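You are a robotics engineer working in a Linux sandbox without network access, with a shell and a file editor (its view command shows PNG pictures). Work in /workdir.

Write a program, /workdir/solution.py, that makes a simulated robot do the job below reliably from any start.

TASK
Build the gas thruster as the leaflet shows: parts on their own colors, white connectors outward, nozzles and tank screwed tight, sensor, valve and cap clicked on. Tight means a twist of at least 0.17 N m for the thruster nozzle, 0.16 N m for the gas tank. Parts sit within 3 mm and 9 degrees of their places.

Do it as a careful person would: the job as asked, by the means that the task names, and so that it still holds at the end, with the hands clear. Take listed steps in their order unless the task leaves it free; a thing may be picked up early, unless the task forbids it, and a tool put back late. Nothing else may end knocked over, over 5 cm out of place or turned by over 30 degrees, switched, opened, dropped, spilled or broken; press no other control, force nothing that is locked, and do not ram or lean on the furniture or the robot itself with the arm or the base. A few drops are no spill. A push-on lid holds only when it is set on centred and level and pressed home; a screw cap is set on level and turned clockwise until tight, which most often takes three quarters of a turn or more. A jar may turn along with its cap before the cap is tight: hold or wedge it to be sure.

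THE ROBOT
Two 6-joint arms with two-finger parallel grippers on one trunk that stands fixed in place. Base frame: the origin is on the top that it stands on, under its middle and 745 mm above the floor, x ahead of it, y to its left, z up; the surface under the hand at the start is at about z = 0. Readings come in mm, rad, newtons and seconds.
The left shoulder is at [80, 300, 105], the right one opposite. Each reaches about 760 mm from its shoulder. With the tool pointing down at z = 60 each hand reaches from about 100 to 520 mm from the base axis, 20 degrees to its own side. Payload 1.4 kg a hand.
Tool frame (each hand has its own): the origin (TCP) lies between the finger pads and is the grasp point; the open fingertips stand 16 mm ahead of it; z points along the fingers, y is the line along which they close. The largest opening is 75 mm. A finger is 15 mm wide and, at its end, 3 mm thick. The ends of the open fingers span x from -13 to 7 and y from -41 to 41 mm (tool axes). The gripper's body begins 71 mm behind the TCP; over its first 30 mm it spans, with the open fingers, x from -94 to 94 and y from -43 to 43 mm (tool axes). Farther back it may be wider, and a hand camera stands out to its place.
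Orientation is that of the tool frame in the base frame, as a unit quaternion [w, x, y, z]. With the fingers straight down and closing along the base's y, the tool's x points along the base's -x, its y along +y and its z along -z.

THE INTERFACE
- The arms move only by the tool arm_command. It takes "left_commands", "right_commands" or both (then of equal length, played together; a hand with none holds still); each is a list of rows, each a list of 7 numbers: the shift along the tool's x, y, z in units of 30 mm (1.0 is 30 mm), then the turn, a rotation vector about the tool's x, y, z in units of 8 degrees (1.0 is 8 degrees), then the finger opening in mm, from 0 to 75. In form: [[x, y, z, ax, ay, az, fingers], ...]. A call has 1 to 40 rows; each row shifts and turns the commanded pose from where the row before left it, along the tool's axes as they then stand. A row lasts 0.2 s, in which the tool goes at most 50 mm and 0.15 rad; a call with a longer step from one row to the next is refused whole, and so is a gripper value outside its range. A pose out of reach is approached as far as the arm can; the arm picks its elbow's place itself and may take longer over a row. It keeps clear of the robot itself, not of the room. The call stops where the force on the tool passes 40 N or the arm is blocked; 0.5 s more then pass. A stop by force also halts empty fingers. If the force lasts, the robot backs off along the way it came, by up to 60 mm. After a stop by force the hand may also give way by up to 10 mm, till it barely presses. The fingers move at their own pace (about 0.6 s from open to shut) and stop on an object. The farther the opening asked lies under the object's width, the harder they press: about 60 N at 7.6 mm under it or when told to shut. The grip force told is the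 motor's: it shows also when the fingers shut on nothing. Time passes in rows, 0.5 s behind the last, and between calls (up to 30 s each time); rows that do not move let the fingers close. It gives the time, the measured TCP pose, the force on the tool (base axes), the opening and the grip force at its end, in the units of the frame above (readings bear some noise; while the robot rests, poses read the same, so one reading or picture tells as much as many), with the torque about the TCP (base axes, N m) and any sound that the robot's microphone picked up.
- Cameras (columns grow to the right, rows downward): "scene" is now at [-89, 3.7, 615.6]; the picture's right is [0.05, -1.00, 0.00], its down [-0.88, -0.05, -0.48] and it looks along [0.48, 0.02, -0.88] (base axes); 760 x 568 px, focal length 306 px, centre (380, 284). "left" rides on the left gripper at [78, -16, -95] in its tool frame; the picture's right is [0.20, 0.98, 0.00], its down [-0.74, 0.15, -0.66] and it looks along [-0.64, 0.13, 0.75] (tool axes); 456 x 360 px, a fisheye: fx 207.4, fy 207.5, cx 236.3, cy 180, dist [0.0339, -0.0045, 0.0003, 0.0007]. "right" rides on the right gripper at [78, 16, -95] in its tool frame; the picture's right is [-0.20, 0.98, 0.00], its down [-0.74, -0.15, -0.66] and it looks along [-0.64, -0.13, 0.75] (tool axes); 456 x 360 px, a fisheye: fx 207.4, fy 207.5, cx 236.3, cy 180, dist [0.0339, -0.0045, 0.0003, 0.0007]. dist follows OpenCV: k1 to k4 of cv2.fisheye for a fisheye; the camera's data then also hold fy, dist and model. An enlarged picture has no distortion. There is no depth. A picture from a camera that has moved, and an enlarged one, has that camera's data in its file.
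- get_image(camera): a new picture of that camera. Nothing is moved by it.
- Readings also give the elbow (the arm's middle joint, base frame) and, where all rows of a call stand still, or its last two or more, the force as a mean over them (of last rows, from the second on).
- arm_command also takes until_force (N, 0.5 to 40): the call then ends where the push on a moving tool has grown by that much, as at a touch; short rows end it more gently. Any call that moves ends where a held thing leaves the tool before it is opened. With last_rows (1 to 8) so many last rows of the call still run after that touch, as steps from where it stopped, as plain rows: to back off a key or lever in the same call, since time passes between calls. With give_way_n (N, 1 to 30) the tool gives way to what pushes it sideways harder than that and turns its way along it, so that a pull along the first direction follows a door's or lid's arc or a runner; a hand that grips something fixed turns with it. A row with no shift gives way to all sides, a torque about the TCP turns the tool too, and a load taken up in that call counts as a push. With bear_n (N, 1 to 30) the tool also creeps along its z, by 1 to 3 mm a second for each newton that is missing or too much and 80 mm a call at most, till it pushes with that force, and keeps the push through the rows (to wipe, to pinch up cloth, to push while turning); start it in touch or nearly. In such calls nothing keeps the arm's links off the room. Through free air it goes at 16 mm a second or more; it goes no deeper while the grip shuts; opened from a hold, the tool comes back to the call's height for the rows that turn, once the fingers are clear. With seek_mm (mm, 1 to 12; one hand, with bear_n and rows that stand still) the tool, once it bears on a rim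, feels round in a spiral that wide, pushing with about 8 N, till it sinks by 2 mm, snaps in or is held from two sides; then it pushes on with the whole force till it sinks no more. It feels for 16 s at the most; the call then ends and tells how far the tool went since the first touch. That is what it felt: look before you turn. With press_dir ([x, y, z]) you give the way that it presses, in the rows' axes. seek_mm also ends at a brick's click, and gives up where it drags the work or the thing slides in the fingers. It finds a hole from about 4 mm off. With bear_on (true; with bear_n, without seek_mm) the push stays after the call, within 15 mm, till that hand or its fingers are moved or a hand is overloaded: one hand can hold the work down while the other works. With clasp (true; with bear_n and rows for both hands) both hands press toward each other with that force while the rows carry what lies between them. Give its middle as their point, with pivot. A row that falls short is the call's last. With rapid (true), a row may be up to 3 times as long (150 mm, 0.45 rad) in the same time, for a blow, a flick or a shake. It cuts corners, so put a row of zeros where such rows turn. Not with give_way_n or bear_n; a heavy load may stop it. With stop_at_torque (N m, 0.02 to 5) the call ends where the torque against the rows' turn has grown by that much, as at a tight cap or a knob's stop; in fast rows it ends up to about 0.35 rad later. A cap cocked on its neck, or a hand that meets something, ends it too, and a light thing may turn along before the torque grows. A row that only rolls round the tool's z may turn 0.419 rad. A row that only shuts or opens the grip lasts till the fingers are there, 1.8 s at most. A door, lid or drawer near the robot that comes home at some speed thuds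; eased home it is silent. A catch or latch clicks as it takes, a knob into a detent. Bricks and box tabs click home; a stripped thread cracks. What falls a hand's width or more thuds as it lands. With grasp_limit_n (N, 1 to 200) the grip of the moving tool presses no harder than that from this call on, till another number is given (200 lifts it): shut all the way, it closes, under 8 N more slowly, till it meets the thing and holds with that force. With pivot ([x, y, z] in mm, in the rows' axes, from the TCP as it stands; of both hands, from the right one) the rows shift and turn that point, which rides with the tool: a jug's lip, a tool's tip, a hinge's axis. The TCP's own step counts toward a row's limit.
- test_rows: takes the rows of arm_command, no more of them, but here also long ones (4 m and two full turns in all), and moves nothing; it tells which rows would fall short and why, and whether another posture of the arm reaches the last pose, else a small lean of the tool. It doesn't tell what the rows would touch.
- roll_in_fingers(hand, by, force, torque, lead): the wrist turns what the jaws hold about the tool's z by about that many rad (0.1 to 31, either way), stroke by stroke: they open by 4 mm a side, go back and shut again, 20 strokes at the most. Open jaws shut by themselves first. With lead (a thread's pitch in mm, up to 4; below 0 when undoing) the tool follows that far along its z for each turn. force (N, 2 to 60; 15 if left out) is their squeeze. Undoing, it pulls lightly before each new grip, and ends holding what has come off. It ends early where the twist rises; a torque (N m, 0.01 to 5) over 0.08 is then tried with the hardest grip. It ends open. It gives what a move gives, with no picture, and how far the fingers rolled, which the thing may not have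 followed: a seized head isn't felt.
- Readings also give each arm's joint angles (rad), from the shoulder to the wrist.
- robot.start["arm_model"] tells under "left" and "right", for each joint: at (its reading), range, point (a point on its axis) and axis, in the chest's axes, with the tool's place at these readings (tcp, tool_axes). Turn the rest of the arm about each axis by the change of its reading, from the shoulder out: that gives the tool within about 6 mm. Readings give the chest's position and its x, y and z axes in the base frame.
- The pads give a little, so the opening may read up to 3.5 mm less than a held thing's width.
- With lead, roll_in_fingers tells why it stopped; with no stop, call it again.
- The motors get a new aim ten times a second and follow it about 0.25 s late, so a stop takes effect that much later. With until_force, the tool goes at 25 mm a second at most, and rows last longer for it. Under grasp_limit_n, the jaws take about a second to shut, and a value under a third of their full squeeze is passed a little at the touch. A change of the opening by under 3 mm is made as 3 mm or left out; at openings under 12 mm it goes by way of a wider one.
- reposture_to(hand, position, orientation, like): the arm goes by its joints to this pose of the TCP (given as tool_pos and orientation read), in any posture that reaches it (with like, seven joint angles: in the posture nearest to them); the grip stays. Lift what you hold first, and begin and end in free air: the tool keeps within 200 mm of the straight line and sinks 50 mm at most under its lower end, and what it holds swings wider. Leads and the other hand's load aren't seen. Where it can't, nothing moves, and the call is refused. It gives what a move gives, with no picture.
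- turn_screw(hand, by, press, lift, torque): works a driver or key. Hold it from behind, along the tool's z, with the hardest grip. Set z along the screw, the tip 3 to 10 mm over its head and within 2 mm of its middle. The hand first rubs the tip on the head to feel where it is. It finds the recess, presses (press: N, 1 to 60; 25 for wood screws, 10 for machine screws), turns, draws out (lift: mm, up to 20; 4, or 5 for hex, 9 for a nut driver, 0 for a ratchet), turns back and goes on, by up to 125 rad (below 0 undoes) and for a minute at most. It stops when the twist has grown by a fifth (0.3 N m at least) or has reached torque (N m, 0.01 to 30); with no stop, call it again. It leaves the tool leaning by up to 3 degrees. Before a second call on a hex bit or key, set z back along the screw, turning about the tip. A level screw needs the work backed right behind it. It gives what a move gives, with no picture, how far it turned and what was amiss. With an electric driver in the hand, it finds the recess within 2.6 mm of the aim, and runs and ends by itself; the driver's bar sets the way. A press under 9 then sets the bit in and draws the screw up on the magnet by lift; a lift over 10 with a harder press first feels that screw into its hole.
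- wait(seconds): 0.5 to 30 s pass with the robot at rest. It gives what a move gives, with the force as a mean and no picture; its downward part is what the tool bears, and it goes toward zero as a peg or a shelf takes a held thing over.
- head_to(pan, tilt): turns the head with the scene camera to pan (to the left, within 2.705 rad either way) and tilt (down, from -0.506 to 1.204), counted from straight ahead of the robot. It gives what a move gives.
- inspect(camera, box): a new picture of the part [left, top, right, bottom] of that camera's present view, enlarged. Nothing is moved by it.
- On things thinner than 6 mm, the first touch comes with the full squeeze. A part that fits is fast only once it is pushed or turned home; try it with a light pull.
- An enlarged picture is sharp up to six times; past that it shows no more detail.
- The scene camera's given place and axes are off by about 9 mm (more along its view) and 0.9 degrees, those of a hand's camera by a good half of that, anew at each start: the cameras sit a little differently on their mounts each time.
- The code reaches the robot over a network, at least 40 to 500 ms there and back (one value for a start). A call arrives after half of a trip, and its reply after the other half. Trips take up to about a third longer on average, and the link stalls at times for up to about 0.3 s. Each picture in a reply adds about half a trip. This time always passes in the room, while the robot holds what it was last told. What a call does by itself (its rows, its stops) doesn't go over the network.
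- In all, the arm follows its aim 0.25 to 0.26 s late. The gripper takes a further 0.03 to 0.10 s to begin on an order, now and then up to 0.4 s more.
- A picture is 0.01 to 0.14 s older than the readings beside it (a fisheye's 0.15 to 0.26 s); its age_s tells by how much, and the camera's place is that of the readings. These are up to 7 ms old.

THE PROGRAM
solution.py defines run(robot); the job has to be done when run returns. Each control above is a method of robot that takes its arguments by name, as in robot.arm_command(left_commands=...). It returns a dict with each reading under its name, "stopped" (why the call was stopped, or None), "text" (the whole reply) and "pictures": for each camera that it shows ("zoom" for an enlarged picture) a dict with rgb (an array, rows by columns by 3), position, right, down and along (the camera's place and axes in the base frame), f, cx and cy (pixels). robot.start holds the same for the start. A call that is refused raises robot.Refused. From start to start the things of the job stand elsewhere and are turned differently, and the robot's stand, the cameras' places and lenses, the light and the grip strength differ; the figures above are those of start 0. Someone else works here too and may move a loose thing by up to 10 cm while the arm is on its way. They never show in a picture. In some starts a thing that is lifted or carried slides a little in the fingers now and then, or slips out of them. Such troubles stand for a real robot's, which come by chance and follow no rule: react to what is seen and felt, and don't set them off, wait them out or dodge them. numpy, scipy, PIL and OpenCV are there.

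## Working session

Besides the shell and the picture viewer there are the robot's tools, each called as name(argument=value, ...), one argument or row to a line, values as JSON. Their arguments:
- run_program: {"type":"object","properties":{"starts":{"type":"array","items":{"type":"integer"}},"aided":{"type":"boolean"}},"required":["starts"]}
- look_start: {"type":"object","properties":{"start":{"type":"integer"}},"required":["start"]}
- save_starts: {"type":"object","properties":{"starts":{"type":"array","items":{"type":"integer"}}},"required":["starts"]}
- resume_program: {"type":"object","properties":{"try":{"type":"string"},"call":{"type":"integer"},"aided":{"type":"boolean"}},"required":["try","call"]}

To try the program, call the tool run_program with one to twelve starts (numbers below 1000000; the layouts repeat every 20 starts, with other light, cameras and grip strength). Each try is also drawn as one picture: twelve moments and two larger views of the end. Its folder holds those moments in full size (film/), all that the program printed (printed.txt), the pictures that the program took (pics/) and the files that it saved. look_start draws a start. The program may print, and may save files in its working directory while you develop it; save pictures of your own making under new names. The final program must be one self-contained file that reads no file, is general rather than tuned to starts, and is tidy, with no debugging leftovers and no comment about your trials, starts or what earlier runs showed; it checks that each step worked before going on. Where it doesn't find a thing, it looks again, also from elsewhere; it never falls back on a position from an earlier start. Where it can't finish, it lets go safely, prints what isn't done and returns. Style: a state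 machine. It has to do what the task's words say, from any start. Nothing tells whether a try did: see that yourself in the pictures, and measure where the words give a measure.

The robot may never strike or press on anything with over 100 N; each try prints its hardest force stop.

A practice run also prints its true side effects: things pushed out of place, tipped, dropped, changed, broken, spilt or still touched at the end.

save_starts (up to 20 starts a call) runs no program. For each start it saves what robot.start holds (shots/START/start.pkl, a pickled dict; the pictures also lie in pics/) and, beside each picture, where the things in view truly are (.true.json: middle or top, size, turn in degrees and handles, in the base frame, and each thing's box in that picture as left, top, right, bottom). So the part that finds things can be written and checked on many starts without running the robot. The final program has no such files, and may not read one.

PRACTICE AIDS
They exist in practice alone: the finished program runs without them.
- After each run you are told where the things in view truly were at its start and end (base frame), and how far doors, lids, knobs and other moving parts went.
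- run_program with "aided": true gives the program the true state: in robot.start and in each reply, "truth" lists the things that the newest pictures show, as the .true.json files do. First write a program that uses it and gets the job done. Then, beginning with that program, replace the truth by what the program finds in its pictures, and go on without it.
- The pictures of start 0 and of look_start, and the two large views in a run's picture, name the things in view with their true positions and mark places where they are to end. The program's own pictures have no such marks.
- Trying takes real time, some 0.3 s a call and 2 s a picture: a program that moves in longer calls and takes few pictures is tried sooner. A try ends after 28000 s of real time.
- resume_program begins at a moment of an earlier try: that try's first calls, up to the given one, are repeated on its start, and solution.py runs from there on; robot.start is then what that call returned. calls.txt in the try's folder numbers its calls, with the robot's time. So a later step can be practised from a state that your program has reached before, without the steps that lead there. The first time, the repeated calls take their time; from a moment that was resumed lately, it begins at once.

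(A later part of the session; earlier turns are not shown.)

run_program(
  starts=[2],
  aided=true,
)

```text
start 2: the program crashed; ended at 11 s after 5 calls; force stops 0; side effects: none; picture: runs/010_start2/film.png
truly, at the start (base frame, mm): thruster manifold middle [204.0, 79.0, 24.0], turned -66.0 degrees; blue valve coil middle [323.0, 559.0, 12.0], turned -114.0 degrees; blue valve coil middle [414.0, 204.0, 12.0], turned -179.0 degrees; green valve coil middle [233.0, 278.0, 12.0], turned 72.0 degrees; green valve coil middle [451.0, 275.0, 12.0], turned -115.0 degrees; bronze filter middle [188.0, 290.0, 18.0], turned 141.0 degrees; heater collar middle [258.0, -155.0, 14.0], turned -143.0 degrees; thruster nozzle middle [380.0, 585.0, 17.0], turned -153.0 degrees; thruster nozzle middle [412.0, 407.0, 17.0], turned 130.0 degrees; thruster nozzle middle [337.0, 113.0, 17.0], turned -19.0 degrees; thruster nozzle middle [352.0, 222.0, 17.0], turned -8.0 degrees; gas tank middle [499.0, -139.0, 49.0], turned -149.0 degrees; pressure sensor middle [339.0, 359.0, 17.0], turned 7.0 degrees; relief valve middle [405.0, 106.0, 14.0], turned 107.0 degrees; fill port cap middle [415.0, 49.0, 10.0], turned 128.0 degrees; leaflet middle [629.0, 170.0, 133.0], turned -90.0 degrees
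truly, at the end (base frame, mm): thruster manifold middle [204.0, 79.0, 24.0], turned -66.0 degrees; blue valve coil middle [323.0, 559.0, 12.0], turned -114.0 degrees; blue valve coil middle [414.0, 204.0, 12.0], turned -179.0 degrees; green valve coil middle [233.0, 278.0, 12.0], turned 72.0 degrees; green valve coil middle [451.0, 275.0, 12.0], turned -115.0 degrees; bronze filter middle [188.0, 290.0, 18.0], turned 141.0 degrees; heater collar middle [258.0, -155.0, 14.0], turned -143.0 degrees; thruster nozzle middle [380.0, 585.0, 17.0], turned -153.0 degrees; thruster nozzle middle [412.0, 407.0, 17.0], turned 130.0 degrees; thruster nozzle middle [337.0, 113.0, 17.0], turned -19.0 degrees; thruster nozzle middle [352.0, 222.0, 17.0], turned -8.0 degrees; gas tank middle [499.0, -139.0, 49.0], turned -149.0 degrees; pressure sensor middle [339.0, 359.0, 17.0], turned 7.0 degrees; relief valve middle [405.0, 106.0, 14.0], turned 107.0 degrees; fill port cap middle [415.0, 49.0, 10.0], turned 128.0 degrees; yellow plug middle [293.0, -538.0, 7.0], turned -90.0 degrees
Traceback (most recent call last):
  File "solution.py", line 1465, in run
    rig,world,arm=begin(robot,0)
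                  ~~~~~^^^^^^^^^
  File "solution.py", line 1462, in begin
    arm=rig.arms[i]; say('calibrated',calibrate(world,arm))
                                      ~~~~~~~~~^^^^^^^^^^^
  File "solution.py", line 1317, in calibrate
    check(world, arm, world.manifold, *((40, 4) if seen < 1 else (20, 2)))
    ~~~~~^^^^^^^^^^^^^^^^^^^^^^^^^^^^^^^^^^^^^^^^^^^^^^^^^^^^^^^^^^^^^^^^^
  File "solution.py", line 1420, in check
    try: f=_check(world,arm,thing,*a,**k)
           ~~~~~~^^^^^^^^^^^^^^^^^^^^^^^^
  File "solution.py", line 1303, in check
    picture = arm.look(thing.centre, size + radius)
  File "solution.py", line 734, in look
    return self.zoom(self.lens.project(local), np.max(np.ptp(pixels, axis=0) / self.aspect) / 2)
           ~~~~~~~~~^^^^^^^^^^^^^^^^^^^^^^^^^^^^^^^^^^^^^^^^^^^^^^^^^^^^^^^^^^^^^^^^^^^^^^^^^^^^
  File "solution.py", line 724, in zoom
    half = np.minimum(max(half, limits[self.name == "scene"] / 12) * self.aspect, limits / 2)
                      ~~~^^^^^^^^^^^^^^^^^^^^^^^^^^^^^^^^^^^^^^^^^
ValueError: The truth value of an empty array is ambiguous. Use `array.size > 0` to check that an array is not empty.
```

```bash
cd /workdir; ls; wc -l src/*.py dev/*.py; cat src/00_header.py src/10_geometry.py src/20_shapes.py
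```

```text
dev
pics
runs
shots
solution.py
src
start0
    10 src/00_header.py
    72 src/10_geometry.py
   185 src/20_shapes.py
   137 src/25_parts.py
   154 src/30_vision.py
   117 src/40_kinematics.py
   233 src/50_robot.py
   161 src/60_world.py
   195 src/80_planning.py
   103 src/85_handling.py
    17 dev/aid.py
    78 dev/base.py
    24 dev/cal0.py
    33 dev/cal1.py
    49 dev/cal2.py
    29 dev/e1.py
    21 dev/e2.py
    32 dev/e3.py
    38 dev/e4.py
    33 dev/e5.py
    23 dev/e6.py
    16 dev/e7.py
    35 dev/e8.py
    21 dev/e9.py
    14 dev/fr.py
    99 dev/geo0.py
    33 dev/grip0.py
    16 dev/grip1.py
    11 dev/k0.py
    24 dev/k1.py
    25 dev/lib.py
    12 dev/mont.py
    27 dev/p0.py
    55 dev/prof.py
    16 dev/self0.py
    44 dev/trace.py
     7 dev/util.py
  2199 total
import itertools
import math
from dataclasses import dataclass, field

import cv2
import numpy as np
from scipy.ndimage import gaussian_filter1d
from scipy.spatial import ConvexHull
from scipy.spatial.transform import Rotation

# ---------------------------------------------------------------- geometry
# Lengths are in mm, angles in rad. A pose is a 4 x 4 matrix in the base frame.

UP = np.array([0.0, 0.0, 1.0])


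def unit(v):
    return v / (np.linalg.norm(v, axis=-1, keepdims=True) + 1e-12)


def rotation(vector):
    return cv2.Rodrigues(np.array(vector, float))[0]


def rotation_vector(matrix):
    return Rotation.from_matrix(matrix).as_rotvec()


def pose(position=(0, 0, 0), matrix=np.eye(3)):
    result = np.eye(4)
    result[:3, :3], result[:3, 3] = matrix, position
    return result


def upright(x, y, z=0.0, yaw=0.0):
    return pose((x, y, z), rotation((0, 0, yaw)))


def inverse(frame):
    return pose(-frame[:3, :3].T @ frame[:3, 3], frame[:3, :3].T)


def carry(frame, points):
    return np.asarray(points, float) @ frame[:3, :3].T + frame[:3, 3]


def shifted(frame, shift):
    return pose(frame[:3, 3] + shift, frame[:3, :3])


def nudged(frame, twist):
    """The frame shifted by twist[:3] and turned about its own origin by twist[3:]."""
    return pose(frame[:3, 3] + twist[:3], rotation(twist[3:]) @ frame[:3, :3])


def difference(frame, reference):
    """The twist that nudges the reference onto the frame."""
    turn = rotation_vector(frame[:3, :3] @ reference[:3, :3].T)
    return np.concatenate([frame[:3, 3] - reference[:3, 3], turn])


def yaw_of(frame):
    return math.atan2(frame[1, 0], frame[0, 0])


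def lean_of(frame):
    return math.acos(np.clip(frame[2, 2], -1, 1))


def wrap(angle):
    return (angle + math.pi) % math.tau - math.pi


def heading(angle):
    return np.array([math.cos(angle), math.sin(angle), 0.0])


def spread(position, degrees):
    """Standard deviations of a twist; either argument may be one value or three."""
    return np.concatenate([np.ones(3) * position, np.ones(3) * np.radians(degrees)])


# ---------------------------------------------------------------- shapes
# An edge has a contrast: the direction in RGB in which its inner side stands out.

ANY = (0.0, 0.0, 0.0)
DARK = (-0.4, -0.4, -0.4)
BRIGHT = (0.4, 0.4, 0.4)
BLUE = (-1.0, 0.0, 1.0)
GREEN = (-1.0, 1.4, -0.4)
RED = (1.0, -0.7, -0.3)
YELLOW = (0.6, 0.4, -1.0)
ORANGE = (1.0, -0.2, -0.8)
BRASS = (0.7, 0.3, -1.0)


def edge_rows(points, tangents, outward, contrast):
    """Edge samples as rows of point, tangent, outward direction and contrast."""
    columns = np.broadcast_arrays(points, tangents, outward, np.array(contrast, float))
    return np.hstack(columns).astype(float)


def ring(centre, radius, contrast, outward=None, step=1.6):
    angles = np.linspace(0, math.tau, max(8, int(math.tau * radius / step)), endpoint=False)
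    spokes = np.stack([np.cos(angles), np.sin(angles), 0 * angles], 1)
    return edge_rows(centre + radius * spokes, np.cross(UP, spokes),
                     spokes if outward is None else outward, contrast)


def stroke(start, end, outward, contrast, step=1.6):
    start, end = np.array(start, float), np.array(end, float)
    count = max(2, int(np.linalg.norm(end - start) / step))
    points = start + (np.arange(count)[:, None] + 0.5) / count * (end - start)
    return edge_rows(points, unit(end - start), np.array(outward, float), contrast)


class Lathe:
    """A round solid, from (radius, z, contrast of the flank that follows) going up."""

    def __init__(self, profile, centre=(0, 0)):
        self.centre = np.array([*centre, 0.0])
        self.profile = profile
        radii, levels = [p[0] for p in profile], [p[1] for p in profile]
        self.levels = np.linspace(levels[0] + 0.1, levels[-1] - 0.1,
                                  int((levels[-1] - levels[0]) / 1.2) + 2)
        self.radii = np.interp(self.levels, levels, radii)

    def hides(self, eye, points, margin):
        points = points - self.centre
        sight = eye - self.centre - points
        part = (self.levels - points[:, 2:]) / (sight[:, 2:] + 1e-9)
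        off = np.hypot(points[:, :1] + part * sight[:, :1], points[:, 1:2] + part * sight[:, 1:2])
        return ((part > 1e-3) & (part < 1) & (off < self.radii + margin)).any(1)

    def outline(self, eye):
        eye = eye - self.centre
        reach, bearing = math.hypot(eye[0], eye[1]) + 1e-6, math.atan2(eye[1], eye[0])
        rows = []
        for (r0, z0, contrast), (r1, z1, _) in zip(self.profile, self.profile[1:]):
            if contrast is None or z1 - z0 < 0.3:
                continue
            slope = (r1 - r0) / (z1 - z0)
            cosine = (r0 + slope * (eye[2] - z0)) / reach
            if abs(cosine) > 0.97:
                continue
            for side in (-1, 1):
                out = heading(bearing + side * math.acos(cosine))
                rows.append(stroke(self.centre + r0 * out + z0 * UP, self.centre + r1 * out + z1 * UP,
                                   out - slope * UP, contrast))
        return rows


class Block:
    """A box with rounded edges, from its low and high corner."""

    def __init__(self, low, high, contrast=None, crease=None, rounding=0.7):
        self.low, self.high = np.array(low, float), np.array(high, float)
        self.contrast, self.crease, self.rounding = contrast, crease, rounding

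    def hides(self, eye, points, margin):
        margin = margin - self.rounding / 2
        sight = eye - points + 1e-9
        first, second = (self.low - margin - points) / sight, (self.high + margin - points) / sight
        enter, leave = np.minimum(first, second).max(1), np.maximum(first, second).min(1)
        return (enter < leave) & (leave > 0) & (enter < 1)

    def outline(self, eye):
        rows, axes = [], np.eye(3)
        if self.contrast is None:
            return rows
        middle, half = (self.low + self.high) / 2, (self.high - self.low) / 2 - self.rounding
        for along, sign_a, sign_b in itertools.product(range(3), (-1, 1), (-1, 1)):
            faces = sign_a * axes[along - 1], sign_b * axes[along - 2]
            centre = middle + (faces[0] + faces[1]) * half
            seen = [face @ unit(eye - centre) > 0.02 for face in faces]
            if not any(seen) or (all(seen) and self.crease is None):
                continue
            out = unit(faces[0] + faces[1])
            if not all(seen):
                normal = unit(np.cross(axes[along], eye - centre))
                out = normal * np.sign(normal @ out)
            centre, span = centre + self.rounding * out, (half[along] - 0.5) * axes[along]
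            rows.append(stroke(centre - span, centre + span, faces[0] if all(seen) else out,
                               self.crease if all(seen) else self.contrast))
        return rows


class Hull:
    """A convex solid that only hides what lies behind it."""

    def __init__(self, corners):
        self.planes = np.unique(ConvexHull(corners).equations.round(6), axis=0)

    def hides(self, eye, points, margin):
        heights = points @ self.planes[:, :3].T + self.planes[:, 3] - margin
        rates = (eye - points) @ self.planes[:, :3].T + 1e-9
        enter = np.where(rates < 0, -heights / rates, 0).max(1)
        leave = np.where(rates > 0, -heights / rates, 1).min(1)
        return np.maximum(enter, 0) < np.minimum(leave, 1)


class Shape:
    """Solids, and the edges that are marked on them."""

    def __init__(self, solids, marks=()):
        self.solids, self.marks = solids, list(marks)

    def hides(self, frame, eye, points, margin):
        local = inverse(frame)
        eye, points = carry(local, eye), carry(local, points)
        return np.any([solid.hides(eye, points, margin) for solid in self.solids], 0)

    def edges(self, frame, eye, blockers=()):
        """Points, normals across the line of sight and contrasts of the edges in view."""
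        local_eye = carry(inverse(frame), eye)
        rows = np.vstack(self.marks + [r for solid in self.solids for r in solid.outline(local_eye)])
        points, turn = carry(frame, rows[:, :3]), frame[:3, :3].T
        normals = unit(np.cross(rows[:, 3:6] @ turn, points - eye))
        normals *= np.sign(np.sum(normals * (rows[:, 6:9] @ turn), 1) + 1e-9)[:, None]
        hidden = self.hides(frame, eye, points, -0.3)
        for shape, place in blockers:
            hidden |= shape.hides(place, eye, points, 1.0)
        return points[~hidden], normals[~hidden], rows[~hidden, 9:]


class Group:
    """Shapes that are seen as one, each with its place in the group."""

    def __init__(self, members):
        self.members = members

    def edges(self, frame, eye, blockers=()):
        placed = [(shape, frame @ place) for shape, place in self.members]
        edges = [shape.edges(place, eye, [*blockers, *placed[:index], *placed[index + 1:]])
                 for index, (shape, place) in enumerate(placed)]
        return [np.vstack(column) for column in zip(*edges)]


@dataclass
class Bulk:
    """Room that a thing takes up: a box whose upright edges are grown by a radius."""
    frame: np.ndarray
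    half: np.ndarray
    radius: float = 0.0

    def at(self, frame):
        return Bulk(frame @ self.frame, self.half, self.radius)

    def distance(self, points):
        x, y, z = np.moveaxis(np.abs((points - self.frame[:3, 3]) @ self.frame[:3, :3]) - self.half, -1, 0)
        return corner_distance(corner_distance(x, y) - self.radius, z)


def corner_distance(first, second):
    outside = np.sqrt(np.maximum(first, 0) ** 2 + np.maximum(second, 0) ** 2)
    return outside + np.minimum(np.maximum(first, second), 0)


def box(low, high):
    low, high = np.array(low, float), np.array(high, float)
    return Bulk(pose((low + high) / 2), (high - low) / 2)


def column(radius, low, high, centre=(0, 0)):
    return Bulk(pose((*centre, (low + high) / 2)), np.array([0, 0, (high - low) / 2]), radius)
```

```bash
cd /workdir; cat src/25_parts.py src/30_vision.py
```

```text
# ---------------------------------------------------------------- the kit

PLATE_TOP = 14.0
STEMS = {"blue": [(-62, -44), (-62, 44)], "green": [(62, -44), (62, 44)]}
STUDS = {"valve": (0, 50), "sensor": (-19, -50), "cap": (19, -50)}


def manifold_shape():
    """The manifold, with its origin in the middle of its underside."""
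    top = PLATE_TOP
    solids = [Block((-80, -65, 0), (80, 65, top)), Lathe([(12, top, None), (12, top + 14, None)])]
    marks = [ring((0, 0, top + 14), 6.4, DARK)]
    for colour, contrast in (("blue", BLUE), ("green", GREEN)):
        for x, y in STEMS[colour]:
            out = np.sign(x)
            solids.append(Lathe([(4.2, top, None), (4.2, top + 33, None)], (x, y)))
            fence = sorted((45.5 * out, 49.3 * out))
            solids.append(Block((fence[0], y - 12, top), (fence[1], y + 12, top + 6)))
            marks.append(stroke((x + 12 * out, y - 11, top), (x + 12 * out, y + 11, top),
                                (out, 0, 0), contrast))
            marks += [stroke((x - 9 * out, y + 12 * side, top), (x + 11 * out, y + 12 * side, top),
                             (0, side, 0), contrast) for side in (-1, 1)]
    for name, contrast in (("valve", DARK), ("sensor", YELLOW), ("cap", RED)):
        solids.append(Lathe([(4.6, top, None), (4.6, top + 10, None)], STUDS[name]))
        marks.append(ring((*STUDS[name], top), 12, contrast))
    marks += [ring((x, 0, top + 1.3), 1.35, DARK) for x in (-70, -45, 45, 70)]
    for side in (-1, 1):
        marks.append(stroke((-77, 64.6 * side, top), (77, 64.6 * side, top), (0, side, 0), BRIGHT, 5))
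        marks.append(stroke((79.6 * side, -62, top), (79.6 * side, 62, top), (side, 0, 0), BRIGHT, 5))
    return Shape(solids, marks)


def coil_shape(colour):
    """A coil, with its connector toward +x."""
    return Shape([Block((-12, -12, 0), (12, 12, 24), colour, ANY), Block((11, -7, 3), (21, 7, 16), BRIGHT)],
                 [ring((0, 0, 24), 4.7, DARK)])


def plug_shape(foot, body, shoulder, top, joint=None):
    """A part that clicks on: a foot, a coloured body and a chamfer up to the top (radius, z)."""
    marks = [ring((0, 0, 0), 8.95, foot), ring((0, 0, top[1]), top[0], ANY)]
    marks += [ring((0, 0, 11), 8.95, joint, -UP)] if joint else []
    return Shape([Lathe([(8.95, 0, foot), (8.95, 11, body), (8.95, shoulder, body), (*top, None)])], marks)


def nozzle_shape():
    return Shape([Lathe([(11.8, 0, BRASS), (11.8, 12, None), (6, 12.01, ANY), (12, 34, None)])],
                 [ring((0, 0, 0), 11.8, BRASS), ring((0, 0, 12), 11.8, ANY),
                  ring((0, 0, 34), 12, ANY), ring((0, 0, 34), 10.3, DARK)])


def filter_shape():
    return Shape([Lathe([(5, 0, None), (6, 1, ANY), (6, 35, None), (5, 36, None)])],
                 [ring((0, 0, 1), 6, ANY), ring((0, 0, 35), 6, ANY)])


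def tank_shape():
    dome = [(24 * math.cos(a), 74 + 24 * math.sin(a), ANY) for a in np.radians(range(0, 90, 11))]
    return Shape([Lathe([(16, 0, None), (16, 16, None), (28, 16.01, None), (28, 20, None),
                         (24, 20.01, ANY), *dome])],
                 [ring((0, 0, 20), 28, ANY), ring((0, 0, 59.5), 24.1, GREEN, -UP),
                  ring((0, 0, 68.5), 24.1, GREEN, UP)])


def collar_shape():
    return Shape([Lathe([(27.9, 0, ORANGE), (27.9, 28, None)])],
                 [ring((0, 0, 0), 27.9, ORANGE), ring((0, 0, 28), 27.9, ANY), ring((0, 0, 28), 24.4, ANY)])


@dataclass(eq=False)
class Kind:
    name: str
    shape: Shape
    width: float  # between the fingers
    height: float
    levels: tuple = ()  # heights at which it may be gripped; the first suits fitting it
    bulks: list = None
    round: bool = True

    def __post_init__(self):
        self.bulks = self.bulks or [column(self.width / 2, 0, self.height)]


def coil_kind(name, colour):
    return Kind(name, coil_shape(colour), 24, 24, (14, 20),
                [box((-12, -12, 0), (12, 12, 24)), box((12, -7, 3), (21, 7, 16))], round=False)


MANIFOLD = Kind("manifold", manifold_shape(), 24, 47, round=False, bulks=[
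    box((-80, -65, 0), (80, 65, PLATE_TOP)), column(12, 0, 28),
    *[column(4.5, 0, 47, place) for places in STEMS.values() for place in places],
    *[column(4.5, 0, 24, place) for place in STUDS.values()]])
BLUE_COIL, GREEN_COIL = coil_kind("blue coil", BLUE), coil_kind("green coil", GREEN)
NOZZLE = Kind("nozzle", nozzle_shape(), 24, 34, (13, 30))
CAP = Kind("cap", plug_shape(RED, RED, 18, (8, 19)), 18, 19, (14,))
VALVE = Kind("valve", plug_shape(BRASS, DARK, 24, (6, 28), (-0.8, -0.5, 0.3)), 18, 28, (16, 22))
SENSOR = Kind("sensor", plug_shape(ANY, YELLOW, 30, (7, 33), YELLOW), 18, 33, (18, 27))
FILTER = Kind("filter", filter_shape(), 12, 36, (30,))
TANK = Kind("tank", tank_shape(), 48, 98, (58,), [column(24, 0, 98), column(28, 0, 20)])
COLLAR = Kind("collar", collar_shape(), 56, 28, (20, 25))


# ---------------------------------------------------------------- the hand

PAD = 6.0  # how far ahead of the TCP the pads take a part
FINGER = [(16, -4, 2.5), (-8, -27, 7), (-52, -70, 25), (-62, -95, 26)]  # z, back edge's x, thickness
FINGER_FRONT = 7.0
FINGER_SHAPES = {side: Shape([Hull([(x, side * y, z) for z, back, thickness in pair
                                    for x in (back, FINGER_FRONT) for y in (0, thickness)])
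                              for pair in zip(FINGER, FINGER[1:])]) for side in (-1, 1)}
BODY_SHAPE = Shape([Block((-95, -48, -130), (7, 48, -62))])


def hand_balls(opening, camera):
    """Balls (x, y, z, radius) that fill the hand, in the tool's frame."""
    levels, backs, thicknesses = np.array(FINGER[::-1]).T
    balls, z = [], 14.0
    while z > -64:
        radius, back = max(2, np.interp(z, levels, thicknesses) / 2), np.interp(z, levels, backs)
        count = 2 + int((FINGER_FRONT - back - 2 * radius) / max(6, 1.4 * radius))
        balls += [(x, side * (opening / 2 + radius), z, radius) for side in (-1, 1)
                  for x in np.linspace(FINGER_FRONT - radius, back + radius, count)]
        z -= max(4, 0.9 * radius)
    balls += [(x, y, -80, 18) for x in (-78, -55, -32, -9) for y in (-30, 0, 30)]
    balls += [(-44, 0, -115, 36), (-44, 0, -150, 36)]
    centre = carry(camera, (0, 0, -13))
    balls += [(*(part * centre + (1 - part) * np.array([-20, 0, -120])), 12) for part in (0.25, 0.5, 0.75)]
    return np.array(balls + [(*centre, 21)])


def part_balls(kind):
    """Small balls over a part's flank and ends, in its own frame."""
    radius = (kind.bulks[-1].radius or 14) - 2
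    return np.array([(*(radius * heading(angle) + z * UP), 2) for angle in np.arange(8) * math.tau / 8
                     for z in (2, kind.height / 2, kind.height - 2)])


# ---------------------------------------------------------------- vision

class Picture:
    """A picture with its camera; the frame's axes are right, down and along the view."""

    def __init__(self, data, frame=None):
        self.rgb = cv2.GaussianBlur(np.asarray(data["rgb"], np.float32), (0, 0), 0.8)
        self.size = np.array(self.rgb.shape[1::-1])
        self.lens = Lens(data)
        self.frame = camera_frame(data) if frame is None else frame

    @property
    def eye(self):
        return self.frame[:3, 3]

    def project(self, points):
        return self.lens.project(carry(inverse(self.frame), points))

    def rays(self, pixels):
        return self.lens.rays(pixels) @ self.frame[:3, :3].T

    def on_level(self, pixels, height):
        rays = self.rays(pixels)
        return self.eye + rays * (height - self.eye[2]) / np.minimum(rays[..., 2:], -1e-3)

    def shows(self, pixels, border=3):
        return np.all((pixels > border) & (pixels < self.size - border), -1)

    def sample(self, pixels, image=None):
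        grid = (pixels.reshape(-1, pixels.shape[-2], 2) - 0.5).astype(np.float32)
        values = cv2.remap(self.rgb if image is None else image, grid, None, cv2.INTER_LINEAR,
                           borderMode=cv2.BORDER_REPLICATE)
        return values.reshape(*pixels.shape[:-1], -1)

    def trace(self, shape, frame, blockers):
        """A shape's edges here: points, normals, contrasts, pixels and pixels per mm of normal."""
        points, normals, contrasts = shape.edges(frame, self.eye, blockers)
        pixels = self.project(points)
        steps = (self.project(points + 0.1 * normals) - pixels) / 0.1
        keep = self.shows(pixels)
        return points[keep], normals[keep], contrasts[keep], pixels[keep], steps[keep]


class Lens:
    def __init__(self, data):
        self.focal, self.centre = data["f"], np.array([data["cx"], data["cy"]])
        self.bend = np.array(data["dist"]) if data.get("model") == "fisheye" else None

    def project(self, points):
        flat, depth = points[..., :2], points[..., 2:]
        if self.bend is None:
            return self.centre + self.focal * flat / np.maximum(depth, 1e-3)
        angle = np.arctan2(np.linalg.norm(flat, axis=-1, keepdims=True), depth)
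        return self.centre + self.focal * unit(flat) * self.bent(angle)

    def bent(self, angle):
        return angle * np.polyval([*self.bend[::-1], 1], angle ** 2)

    def rays(self, pixels):
        flat = (np.asarray(pixels, float) - self.centre) / self.focal
        if self.bend is None:
            return unit(np.concatenate([flat, np.ones_like(flat[..., :1])], -1))
        angles = np.linspace(0, 1.7, 200)
        angle = np.interp(np.linalg.norm(flat, axis=-1, keepdims=True), self.bent(angles), angles)
        return np.concatenate([unit(flat) * np.sin(angle), np.cos(angle)], -1)


def camera_frame(data):
    axes = np.array([data["right"], data["down"], data["along"]], float).T
    return pose(data["position"], Rotation.from_matrix(axes).as_matrix())


def edge_strength(slopes, levels, contrasts):
    """How well colour slopes across edges agree with their contrasts, relative to the light."""
    signed = -np.sum(slopes * contrasts, -1)
    strength = np.where(contrasts.any(-1), signed, 0.55 * np.linalg.norm(slopes, axis=-1))
    return strength / (levels + 40)


def search(picture, shape, frame, radius, blockers=(), blur=2.0):
    """Slide the shape over the level it stands on, by up to radius; gives best pose and score."""
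    points, _, contrasts, pixels, steps = picture.trace(shape, frame, blockers)
    if len(points) < 12:
        return frame, 0.0
    pick = np.linspace(0, len(points) - 1, min(len(points), 160)).astype(int)
    points, contrasts, across = points[pick], contrasts[pick], unit(steps[pick])
    spacing = max(blur / np.median(np.linalg.norm(steps, axis=1)), radius / 30)
    blur = max(blur, 0.6 * spacing * np.median(np.linalg.norm(steps, axis=1)))
    ticks = np.arange(-radius, radius + spacing, spacing)
    shifts = np.array([(x, y, 0) for x in ticks for y in ticks if math.hypot(x, y) <= radius])
    image = cv2.GaussianBlur(picture.rgb, (0, 0), blur)
    pixels = picture.project(points + shifts[:, None])
    outer, inner = (picture.sample(pixels + s * blur * across, image) for s in (1, -1))
    strength = edge_strength(outer - inner, (outer + inner).mean(-1) / 2, contrasts)
    scores = np.mean(np.tanh(np.maximum(strength, 0) / 0.15) * picture.shows(pixels), 1)
    return shifted(frame, shifts[np.argmax(scores)]), float(scores.max())


def find_edges(picture, pixels, across, contrasts, window):
    """For each edge sample: how many pixels off the nearest clear edge lies, and its strength."""
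    offsets = np.arange(-window - 3, window + 3.1, 0.5)
    lines = pixels[:, None] + offsets[:, None] * across[:, None]
    sideways = (across[:, ::-1] * (-1.5, 1.5))[:, None]
    colours = sum(picture.sample(lines + k * sideways) for k in (-1, 0, 1)) / 3
    slopes = 2 * gaussian_filter1d(colours, 1.5, axis=1, order=1)
    strength = edge_strength(slopes, colours.mean((1, 2))[:, None], contrasts[:, None])[:, 5:-5]
    offsets, rows = offsets[5:-5], np.arange(len(pixels))
    before, here, after = strength[:, :-2], strength[:, 1:-1], strength[:, 2:]
    peaks = np.where((here >= before) & (here > after), here, 0)
    best = np.argmax(np.sqrt(np.maximum(peaks, 0)) * np.exp(-0.8 * (offsets[1:-1] / window) ** 2), 1)
    before, here, after = before[rows, best], here[rows, best], after[rows, best]
    fine = 0.25 * (before - after) / np.minimum(before - 2 * here + after, -1e-9)
    return offsets[best + 1] + np.clip(fine, -0.5, 0.5), peaks[rows, best]


@dataclass
class Fit:
    frame: np.ndarray
    information: np.ndarray
    support: float
    count: int


def fit(pictures, shape, frame, deviation, blockers=(), windows=(10, 7, 5, 3, 3), prior=None):
    """Settle a shape's edges on those of the pictures; deviation is that of the prior pose."""
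    prior = frame if prior is None else prior
    stiffness = np.diag(1 / deviation ** 2)
    for window in windows:
        gains, offsets, trust = [], [], []
        for picture in pictures:
            points, normals, contrasts, pixels, steps = picture.trace(shape, frame, blockers)
            if len(points) == 0:
                continue
            offset, strength = find_edges(picture, pixels, unit(steps), contrasts, window)
            lever = np.hstack([normals, np.cross(points - frame[:3, 3], normals)])
            gains.append(lever * np.linalg.norm(steps, axis=1)[:, None])
            offsets.append(offset)
            trust.append(np.clip((strength - 0.008) / 0.025, 0, 1))
        if not gains:
            return Fit(frame, np.zeros((6, 6)), 0.0, 0)
        gains, offsets, trust = np.vstack(gains), np.concatenate(offsets), np.concatenate(trust)
        pull, twist = stiffness @ difference(prior, frame), np.zeros(6)
        for scale in np.geomspace(window, max(0.25 * window, 0.9), 8):
            weights = trust / (1 + ((offsets - gains @ twist) / scale) ** 2) ** 2
            weighted = gains.T * weights / EDGE_NOISE ** 2
            twist = np.linalg.solve(weighted @ gains + stiffness, weighted @ offsets + pull)
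        frame = nudged(frame, twist)
    agree = trust * (np.abs(offsets - gains @ twist) < 1.2)
    return Fit(frame, weighted @ gains, float(agree.mean()), int(agree.sum()))


EDGE_NOISE = 1.5  # pixels, allowing for neighbouring samples erring alike
```

```bash
cd /workdir; cat src/40_kinematics.py src/50_robot.py
```

```text
# ---------------------------------------------------------------- kinematics

JOINTS = [0, 1, 3, 4, 5, 6]  # the readings that belong to real joints
STRAIGHT_ELBOW = 0.3
MASSES = np.array([1.4, 1.45, 0.4, 0.9])  # kg: upper arm, forearm, wrist, hand
MASS_PLACES = np.array([[0, 0.5, 0.5, 0, 0, 0, 0], [0, 0, 0.35, 0.65, 0, 0, 0],
                        [0, 0, 0, 0, 1, 0, 0], [0, 0, 0, 0, 0, 0.7, 0.3]])  # from the joints and the TCP


class Chain:
    """An arm's joints as the robot's model gives them; all methods take stacks of postures."""

    def __init__(self, start, hand):
        model = start["arm_model"][hand]
        chest = pose(start["chest position"], np.array(start["chest axes"]).T)
        self.zero, self.range = np.array(model["at"])[JOINTS], np.array(model["range"])[JOINTS]
        self.range[2, 0] = STRAIGHT_ELBOW
        self.points = carry(chest, model["point"])[JOINTS]
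        self.axes = unit(np.array(model["axis"])[JOINTS] @ chest[:3, :3].T)
        self.tool = chest @ pose(model["tcp"], Rotation.from_matrix(
            np.array(model["tool_axes"]).T).as_matrix())
        self.foot = self.points[0] * (1, 1, 0)
        self.screws = np.zeros((6, 4, 4))
        self.screws[:, :3, :3] = np.cross(np.eye(3), self.axes[:, None])
        self.screws[:, :3, 3] = np.cross(self.points, self.axes)

    def forward(self, joints):
        """The tool's pose, and each joint's point and axis."""
        turns = (joints - self.zero)[..., None, None]
        steps = np.eye(4) + np.sin(turns) * self.screws + (1 - np.cos(turns)) * (self.screws @ self.screws)
        for index in range(1, 6):
            steps[..., index, :, :] = steps[..., index - 1, :, :] @ steps[..., index, :, :]
        points = (steps[..., :3, :3] @ self.points[..., None])[..., 0] + steps[..., :3, 3]
        axes = (steps[..., :3, :3] @ self.axes[..., None])[..., 0]
        return steps[..., 5, :, :] @ self.tool, points, axes

    def solve(self, targets, seed=None):
        """Joints for tool poses, and by how much each misses its pose."""
        wrists = (targets @ inverse(self.tool) @ [*self.points[5], 1])[:, :3] - self.foot
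        joints = np.tile([0.0, 0.6, 1.4, 0.9, math.pi / 2, 0.0] if seed is None else seed, (len(targets), 1))
        joints[:, 0] = np.arctan2(wrists[:, 1], wrists[:, 0]) * self.axes[0, 2]
        live, miss = np.arange(len(targets)), np.zeros(len(targets))
        for _ in range(20):
            tools, points, axes = self.forward(joints[live])
            turn = rotation_vector(targets[live, :3, :3] @ tools[:, :3, :3].transpose(0, 2, 1))
            error = np.hstack([targets[live, :3, 3] - tools[:, :3, 3], 200 * turn])
            gains = np.concatenate([np.cross(axes, tools[:, None, :3, 3] - points), 200 * axes], 2)
            step = np.linalg.solve(gains @ gains.transpose(0, 2, 1) + 30 * np.eye(6),
                                   gains @ error[..., None])[..., 0]
            joints[live] += step / np.maximum(1, np.abs(step).max(1, keepdims=True) / 0.5)
            joints[:, 2], joints[:, 5] = np.maximum(joints[:, 2], STRAIGHT_ELBOW), wrap(joints[:, 5])
            miss[live] = np.linalg.norm(error, axis=1)
            live = live[miss[live] > 0.05]
            if len(live) == 0:
                break
        return joints, miss

    def room(self, joints):
        """How many rad the joint is from its limit that is nearest to one."""
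        return np.minimum(joints - self.range[:, 0], self.range[:, 1] - joints).min(-1)

    def loads(self, joints):
        """The torque of the arm's own weight about each joint, in N m."""
        tool, points, axes = self.forward(joints)
        centres = MASS_PLACES @ np.concatenate([points, tool[..., None, :3, 3]], -2)
        moments = np.cross(centres[..., None, :, :] - points[..., None, :], -9.81e-3 * MASSES[:, None] * UP)
        return np.einsum("jm,...jmk,...jk->...j", np.arange(6)[:, None] <= [1, 2, 3, 5], moments, axes)


class Belief:
    """A Kalman filter over named groups of unknowns."""

    def __init__(self):
        self.slots, self.mean, self.covariance = {}, np.zeros(0), np.zeros((0, 0))

    def __getitem__(self, key):
        return self.mean[self.slots[key]]

    def reset(self, key, mean, deviation):
        if key not in self.slots:
            self.slots[key] = len(self.mean) + np.arange(len(mean))
            self.mean = np.pad(self.mean, (0, len(mean)))
            self.covariance = np.pad(self.covariance, (0, len(mean)))
        slot = self.slots[key]
        self.mean[slot], self.covariance[slot], self.covariance[:, slot] = mean, 0, 0
        self.loosen(key, deviation)

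    def loosen(self, key, deviation):
        self.covariance[self.slots[key], self.slots[key]] += np.square(deviation)

    def update(self, keys, residual, noise, gate=30.0):
        """Take in that residual(*groups) is zero but for noise; refuses what seems unlikely."""
        slot = np.concatenate([self.slots[key] for key in keys])
        cuts = np.cumsum([len(self.slots[key]) for key in keys])[:-1]
        mean = self.mean
        for _ in range(2):
            error = residual(*np.split(mean[slot], cuts))
            gains = np.array([residual(*np.split(mean[slot] + step, cuts)) - error
                              for step in 1e-5 * np.eye(len(slot))]).T / 1e-5
            error = error + gains @ (self.mean - mean)[slot]
            link = self.covariance[:, slot] @ gains.T
            weight = np.linalg.inv(gains @ link[slot] + noise)
            mean = self.mean - link @ weight @ error
        if error @ weight @ error > gate:
            return False
        self.mean, self.covariance = mean, self.covariance - link @ weight @ link.T
        self.covariance = (self.covariance + self.covariance.T) / 2
        return True


# An arm's errors: its foot's twist, joint offsets, sag per N m, and its camera's twist.
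FOOT, OFFSETS, SAG, MOUNT = slice(0, 6), slice(6, 12), slice(12, 18), slice(18, 24)
ARM_ERRORS = np.concatenate([np.zeros(12), np.radians([0, 0.05, 0.08, 0.3, 1.05, 0]), np.zeros(6)])
ARM_DEVIATION = np.concatenate([spread(3, (0.4, 1.2, 0.4)), np.radians([1.5, 0.7, 0.7, 2, 2, 2]),
                                np.radians([0.001, 0.03, 0.08, 0.15, 0.3, 0.001]), spread(5, 0.6)])


# ---------------------------------------------------------------- the robot

DEAD_BAND = np.array([3.0, 5.0, 5.0, 4.0, 3.5, 3.5]) / 1000  # rad by which a joint trails its aim
PIXEL_LIMITS = {"scene": (760, 568), "left": (456, 360), "right": (456, 360)}


class Trouble(Exception):
    """A step did not go as it should."""


class Rig:
    """The robot's calls, its newest readings and what is believed of its errors."""

    def __init__(self, robot):
        self.robot, self.readings, self.belief = robot, robot.start, Belief()
        self.head = Head(self)
        self.arms = [Arm(self, "left"), Arm(self, "right")]

    def call(self, name, **arguments):
        try:
            reply = getattr(self.robot, name)(**arguments)
        except self.robot.Refused as refusal:
            raise Trouble(f"{name} was refused: {refusal}") from refusal
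        if "left_tool_pos" in reply:
            self.readings = reply
        return reply


class Camera:
    """A camera whose true place follows from the told one and from its errors in the belief."""

    def __init__(self, rig, name):
        self.rig, self.name = rig, name
        self.lens = Lens(rig.robot.start["pictures"][name])

    @property
    def errors(self):
        return self.rig.belief[self]

    def develop(self, data):
        picture = Picture(data)
        picture.camera, picture.locate = self, self.locator(picture.frame)
        picture.frame = picture.locate(self.errors)
        return picture

    def zoom(self, pixel, half):
        """An enlarged picture round a pixel; half is half its height in pixels of the plain view."""
        limits = np.array(PIXEL_LIMITS[self.name])
        half = np.minimum(max(half, limits[self.name == "scene"] / 12) * self.aspect, limits / 2)
        pixel = np.clip(pixel, half, limits - half)
        corners = [int(round(value)) for value in (*(pixel - half), *(pixel + half))]
        return self.develop(self.rig.call("inspect", camera=self.name, box=corners)["pictures"]["zoom"])

    def look(self, point, radius):
        """An enlarged picture of a ball in the room."""
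        local = carry(inverse(self.view), point)
        rim = local + radius * np.array([heading(angle) for angle in np.arange(8) * math.tau / 8])
        pixels = self.lens.project(rim)
        return self.zoom(self.lens.project(local), np.max(np.ptp(pixels, axis=0) / self.aspect) / 2)


class Head(Camera):
    aspect = np.array([4 / 3, 1])

    def __init__(self, rig):
        super().__init__(rig, "scene")
        self.told = camera_frame(rig.robot.start["pictures"]["scene"])
        rig.belief.reset(self, np.zeros(6), spread((6, 6, 10), 0.8))

    @property
    def view(self):
        return self.locator(self.told)(self.errors)

    def locator(self, told):
        self.told = told
        return lambda errors: told @ nudged(np.eye(4), errors)


class Arm(Camera):
    """One arm with its hand and camera. Joints are as they are read; poses are the true ones."""
    aspect = np.ones(2)

    def __init__(self, rig, name):
        super().__init__(rig, name)
        self.chain = Chain(rig.robot.start, name)
        self.mount = inverse(self.told_tool) @ camera_frame(rig.robot.start["pictures"][name])
        rig.belief.reset(self, ARM_ERRORS, ARM_DEVIATION)
        self.aim, self.aim_known = self.joints, False
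        self.opening, self.load, self.grip = 75.0, None, None  # grip: the load's pose in the tool

    def reading(self, name):
        return self.rig.readings[f"{self.name}_{name}"]

    @property
    def told_tool(self):
        w, x, y, z = self.reading("orientation")
        return pose(self.reading("tool_pos"), Rotation.from_quat([x, y, z, w]).as_matrix())

    @property
    def joints(self):
        return self.refined(self.told_tool)

    def refined(self, told_tool):
        """The joint readings, made finer with a told pose of the tool."""
        rough = np.array(self.reading("joint angles"))[JOINTS]
        joints, miss = self.chain.solve(told_tool[None], rough)
        return joints[0] if miss[0] < 0.5 and np.abs(joints[0] - rough).max() < 0.05 else rough

    @property
    def tool(self):
        return self.forward(self.joints)[0]

    @property
    def view(self):
        return self.tool @ self.true_mount(self.errors)

    def true_mount(self, errors):
        return self.mount @ nudged(np.eye(4), errors[MOUNT])

    def foot_error(self, errors):
        return nudged(pose(self.chain.foot), errors[FOOT]) @ pose(-self.chain.foot)

    def locator(self, told):
        joints = self.refined(told @ inverse(self.mount))
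        return lambda errors: self.forward(joints, errors)[0] @ self.true_mount(errors)

    def forward(self, joints, errors=None):
        """The tool's true pose and the joints' true points."""
        errors = self.errors if errors is None else errors
        tools, points, _ = self.chain.forward(joints + errors[OFFSETS] + errors[SAG] * self.chain.loads(joints))
        foot = self.foot_error(errors)
        return foot @ tools, carry(foot, points)

    def solve(self, targets):
        """Joints that put the tool truly at these poses, and their room (below 0: out of reach)."""
        errors = self.errors
        joints, miss = self.chain.solve(inverse(self.foot_error(errors)) @ np.asarray(targets))
        joints = joints - errors[OFFSETS]
        joints = joints - errors[SAG] * self.chain.loads(joints)
        return joints, np.where(miss < 0.5, self.chain.room(joints), -1.0)

    def blockers(self):
        """The parts of the hand that may hide things from a camera."""
        tool, gap = self.tool, self.reading("finger_gap")
        return [(BODY_SHAPE, tool)] + [(shape, tool @ pose((0, side * gap / 2, 0)))
                                       for side, shape in FINGER_SHAPES.items()]

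    def take_aim(self):
        """Make the commanded pose known again, by commanding the pose that the tool has."""
        joints = self.joints
        try:
            self.rig.call("reposture_to", hand=self.name, position=list(self.reading("tool_pos")),
                          orientation=list(self.reading("orientation")),
                          like=list(self.reading("joint angles")))
            self.aim, self.aim_known = joints, True
        except Trouble:
            self.aim_known = False

    def command(self, rows, **options):
        reply = self.rig.call("arm_command", **{f"{self.name}_commands": rows}, **options)
        if reply["stopped"] or "bear_n" in options:
            self.aim, self.aim_known = self.joints, False
        return reply

    def follow(self, postures, rest=0, **options):
        """Aim at the postures, one a row, and then rest for some rows; gives the last reply."""
        postures = np.vstack([self.aim, *postures])
        postures = np.vstack([postures, np.repeat(postures[-1:], rest, 0)])
        tools = self.chain.forward(postures)[0]
        steps = [inverse(before) @ after for before, after in zip(tools, tools[1:])]
        rows = [[*(step[:3, 3] / 30).round(6).tolist(),
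                 *(np.degrees(rotation_vector(step[:3, :3])) / 8).round(6).tolist(), float(self.opening)]
                for step in steps]
        for first in range(0, len(rows), 40):
            self.aim = postures[min(first + 40, len(rows))]
            reply = self.command(rows[first:first + 40], **options)
            if reply["stopped"]:
                break
        return reply

    def move(self, postures, rest=0):
        """Follow the postures through free air."""
        stopped = self.follow(postures, rest)["stopped"]
        if stopped:
            raise Trouble(f"the {self.name} arm {stopped}")

    def line(self, target, step, turn=0.08):
        """Postures that lead the tool straight to the target, at most step mm and turn rad apart."""
        tool = self.tool
        twist = difference(target, tool)
        count = math.ceil(max(np.linalg.norm(twist[:3]) / step, np.linalg.norm(twist[3:]) / turn, 1e-3))
        postures, room = self.solve([nudged(tool, twist * (index + 1) / count) for index in range(count)])
        if room.min() < 0:
            raise Trouble(f"the {self.name} arm cannot reach that far")
        return postures

    def leading(self, posture, before, lead):
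        """How far the aim has to lead each joint for it to get from before to the posture."""
        way = np.sign(posture - before) * (np.abs(posture - before) > 0.0007)
        return np.where(way == 0, lead, way * np.maximum(way * lead, DEAD_BAND))

    def slide(self, target, step=8.0, rest=0):
        """Go straight to a pose nearby, leading the joints by their friction."""
        joints, postures = self.joints, self.line(target, step)
        self.move(postures + self.leading(postures[-1], joints, self.aim - joints), rest)

    def settle(self, target, tolerance=0.5, tries=4):
        """Correct until the TCP rests within the tolerance of the target; gives what is left."""
        for _ in range(tries):
            if self.distance(target) < tolerance:
                break
            self.slide(target, 2.0, rest=1)
        return self.distance(target)

    def distance(self, target):
        twist = difference(target, self.tool)
        return max(np.linalg.norm(twist[:3]), 40 * np.linalg.norm(twist[3:]))

    def set_fingers(self, opening, **options):
        self.opening = opening
        return self.follow([], rest=2, **options)

    def row_direction(self, direction):
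        """A true direction in the axes of the rows."""
        tool = self.tool
        here, there = self.chain.forward(self.solve([tool, shifted(tool, 5 * direction)])[0])[0]
        return unit((inverse(here) @ there)[:3, 3]).round(4).tolist()

    def press(self, direction, force, rows=5, **options):
        """Creep along a true direction until the tool bears on something with that force."""
        return self.follow([], rest=rows, bear_n=force, press_dir=self.row_direction(direction), **options)
```

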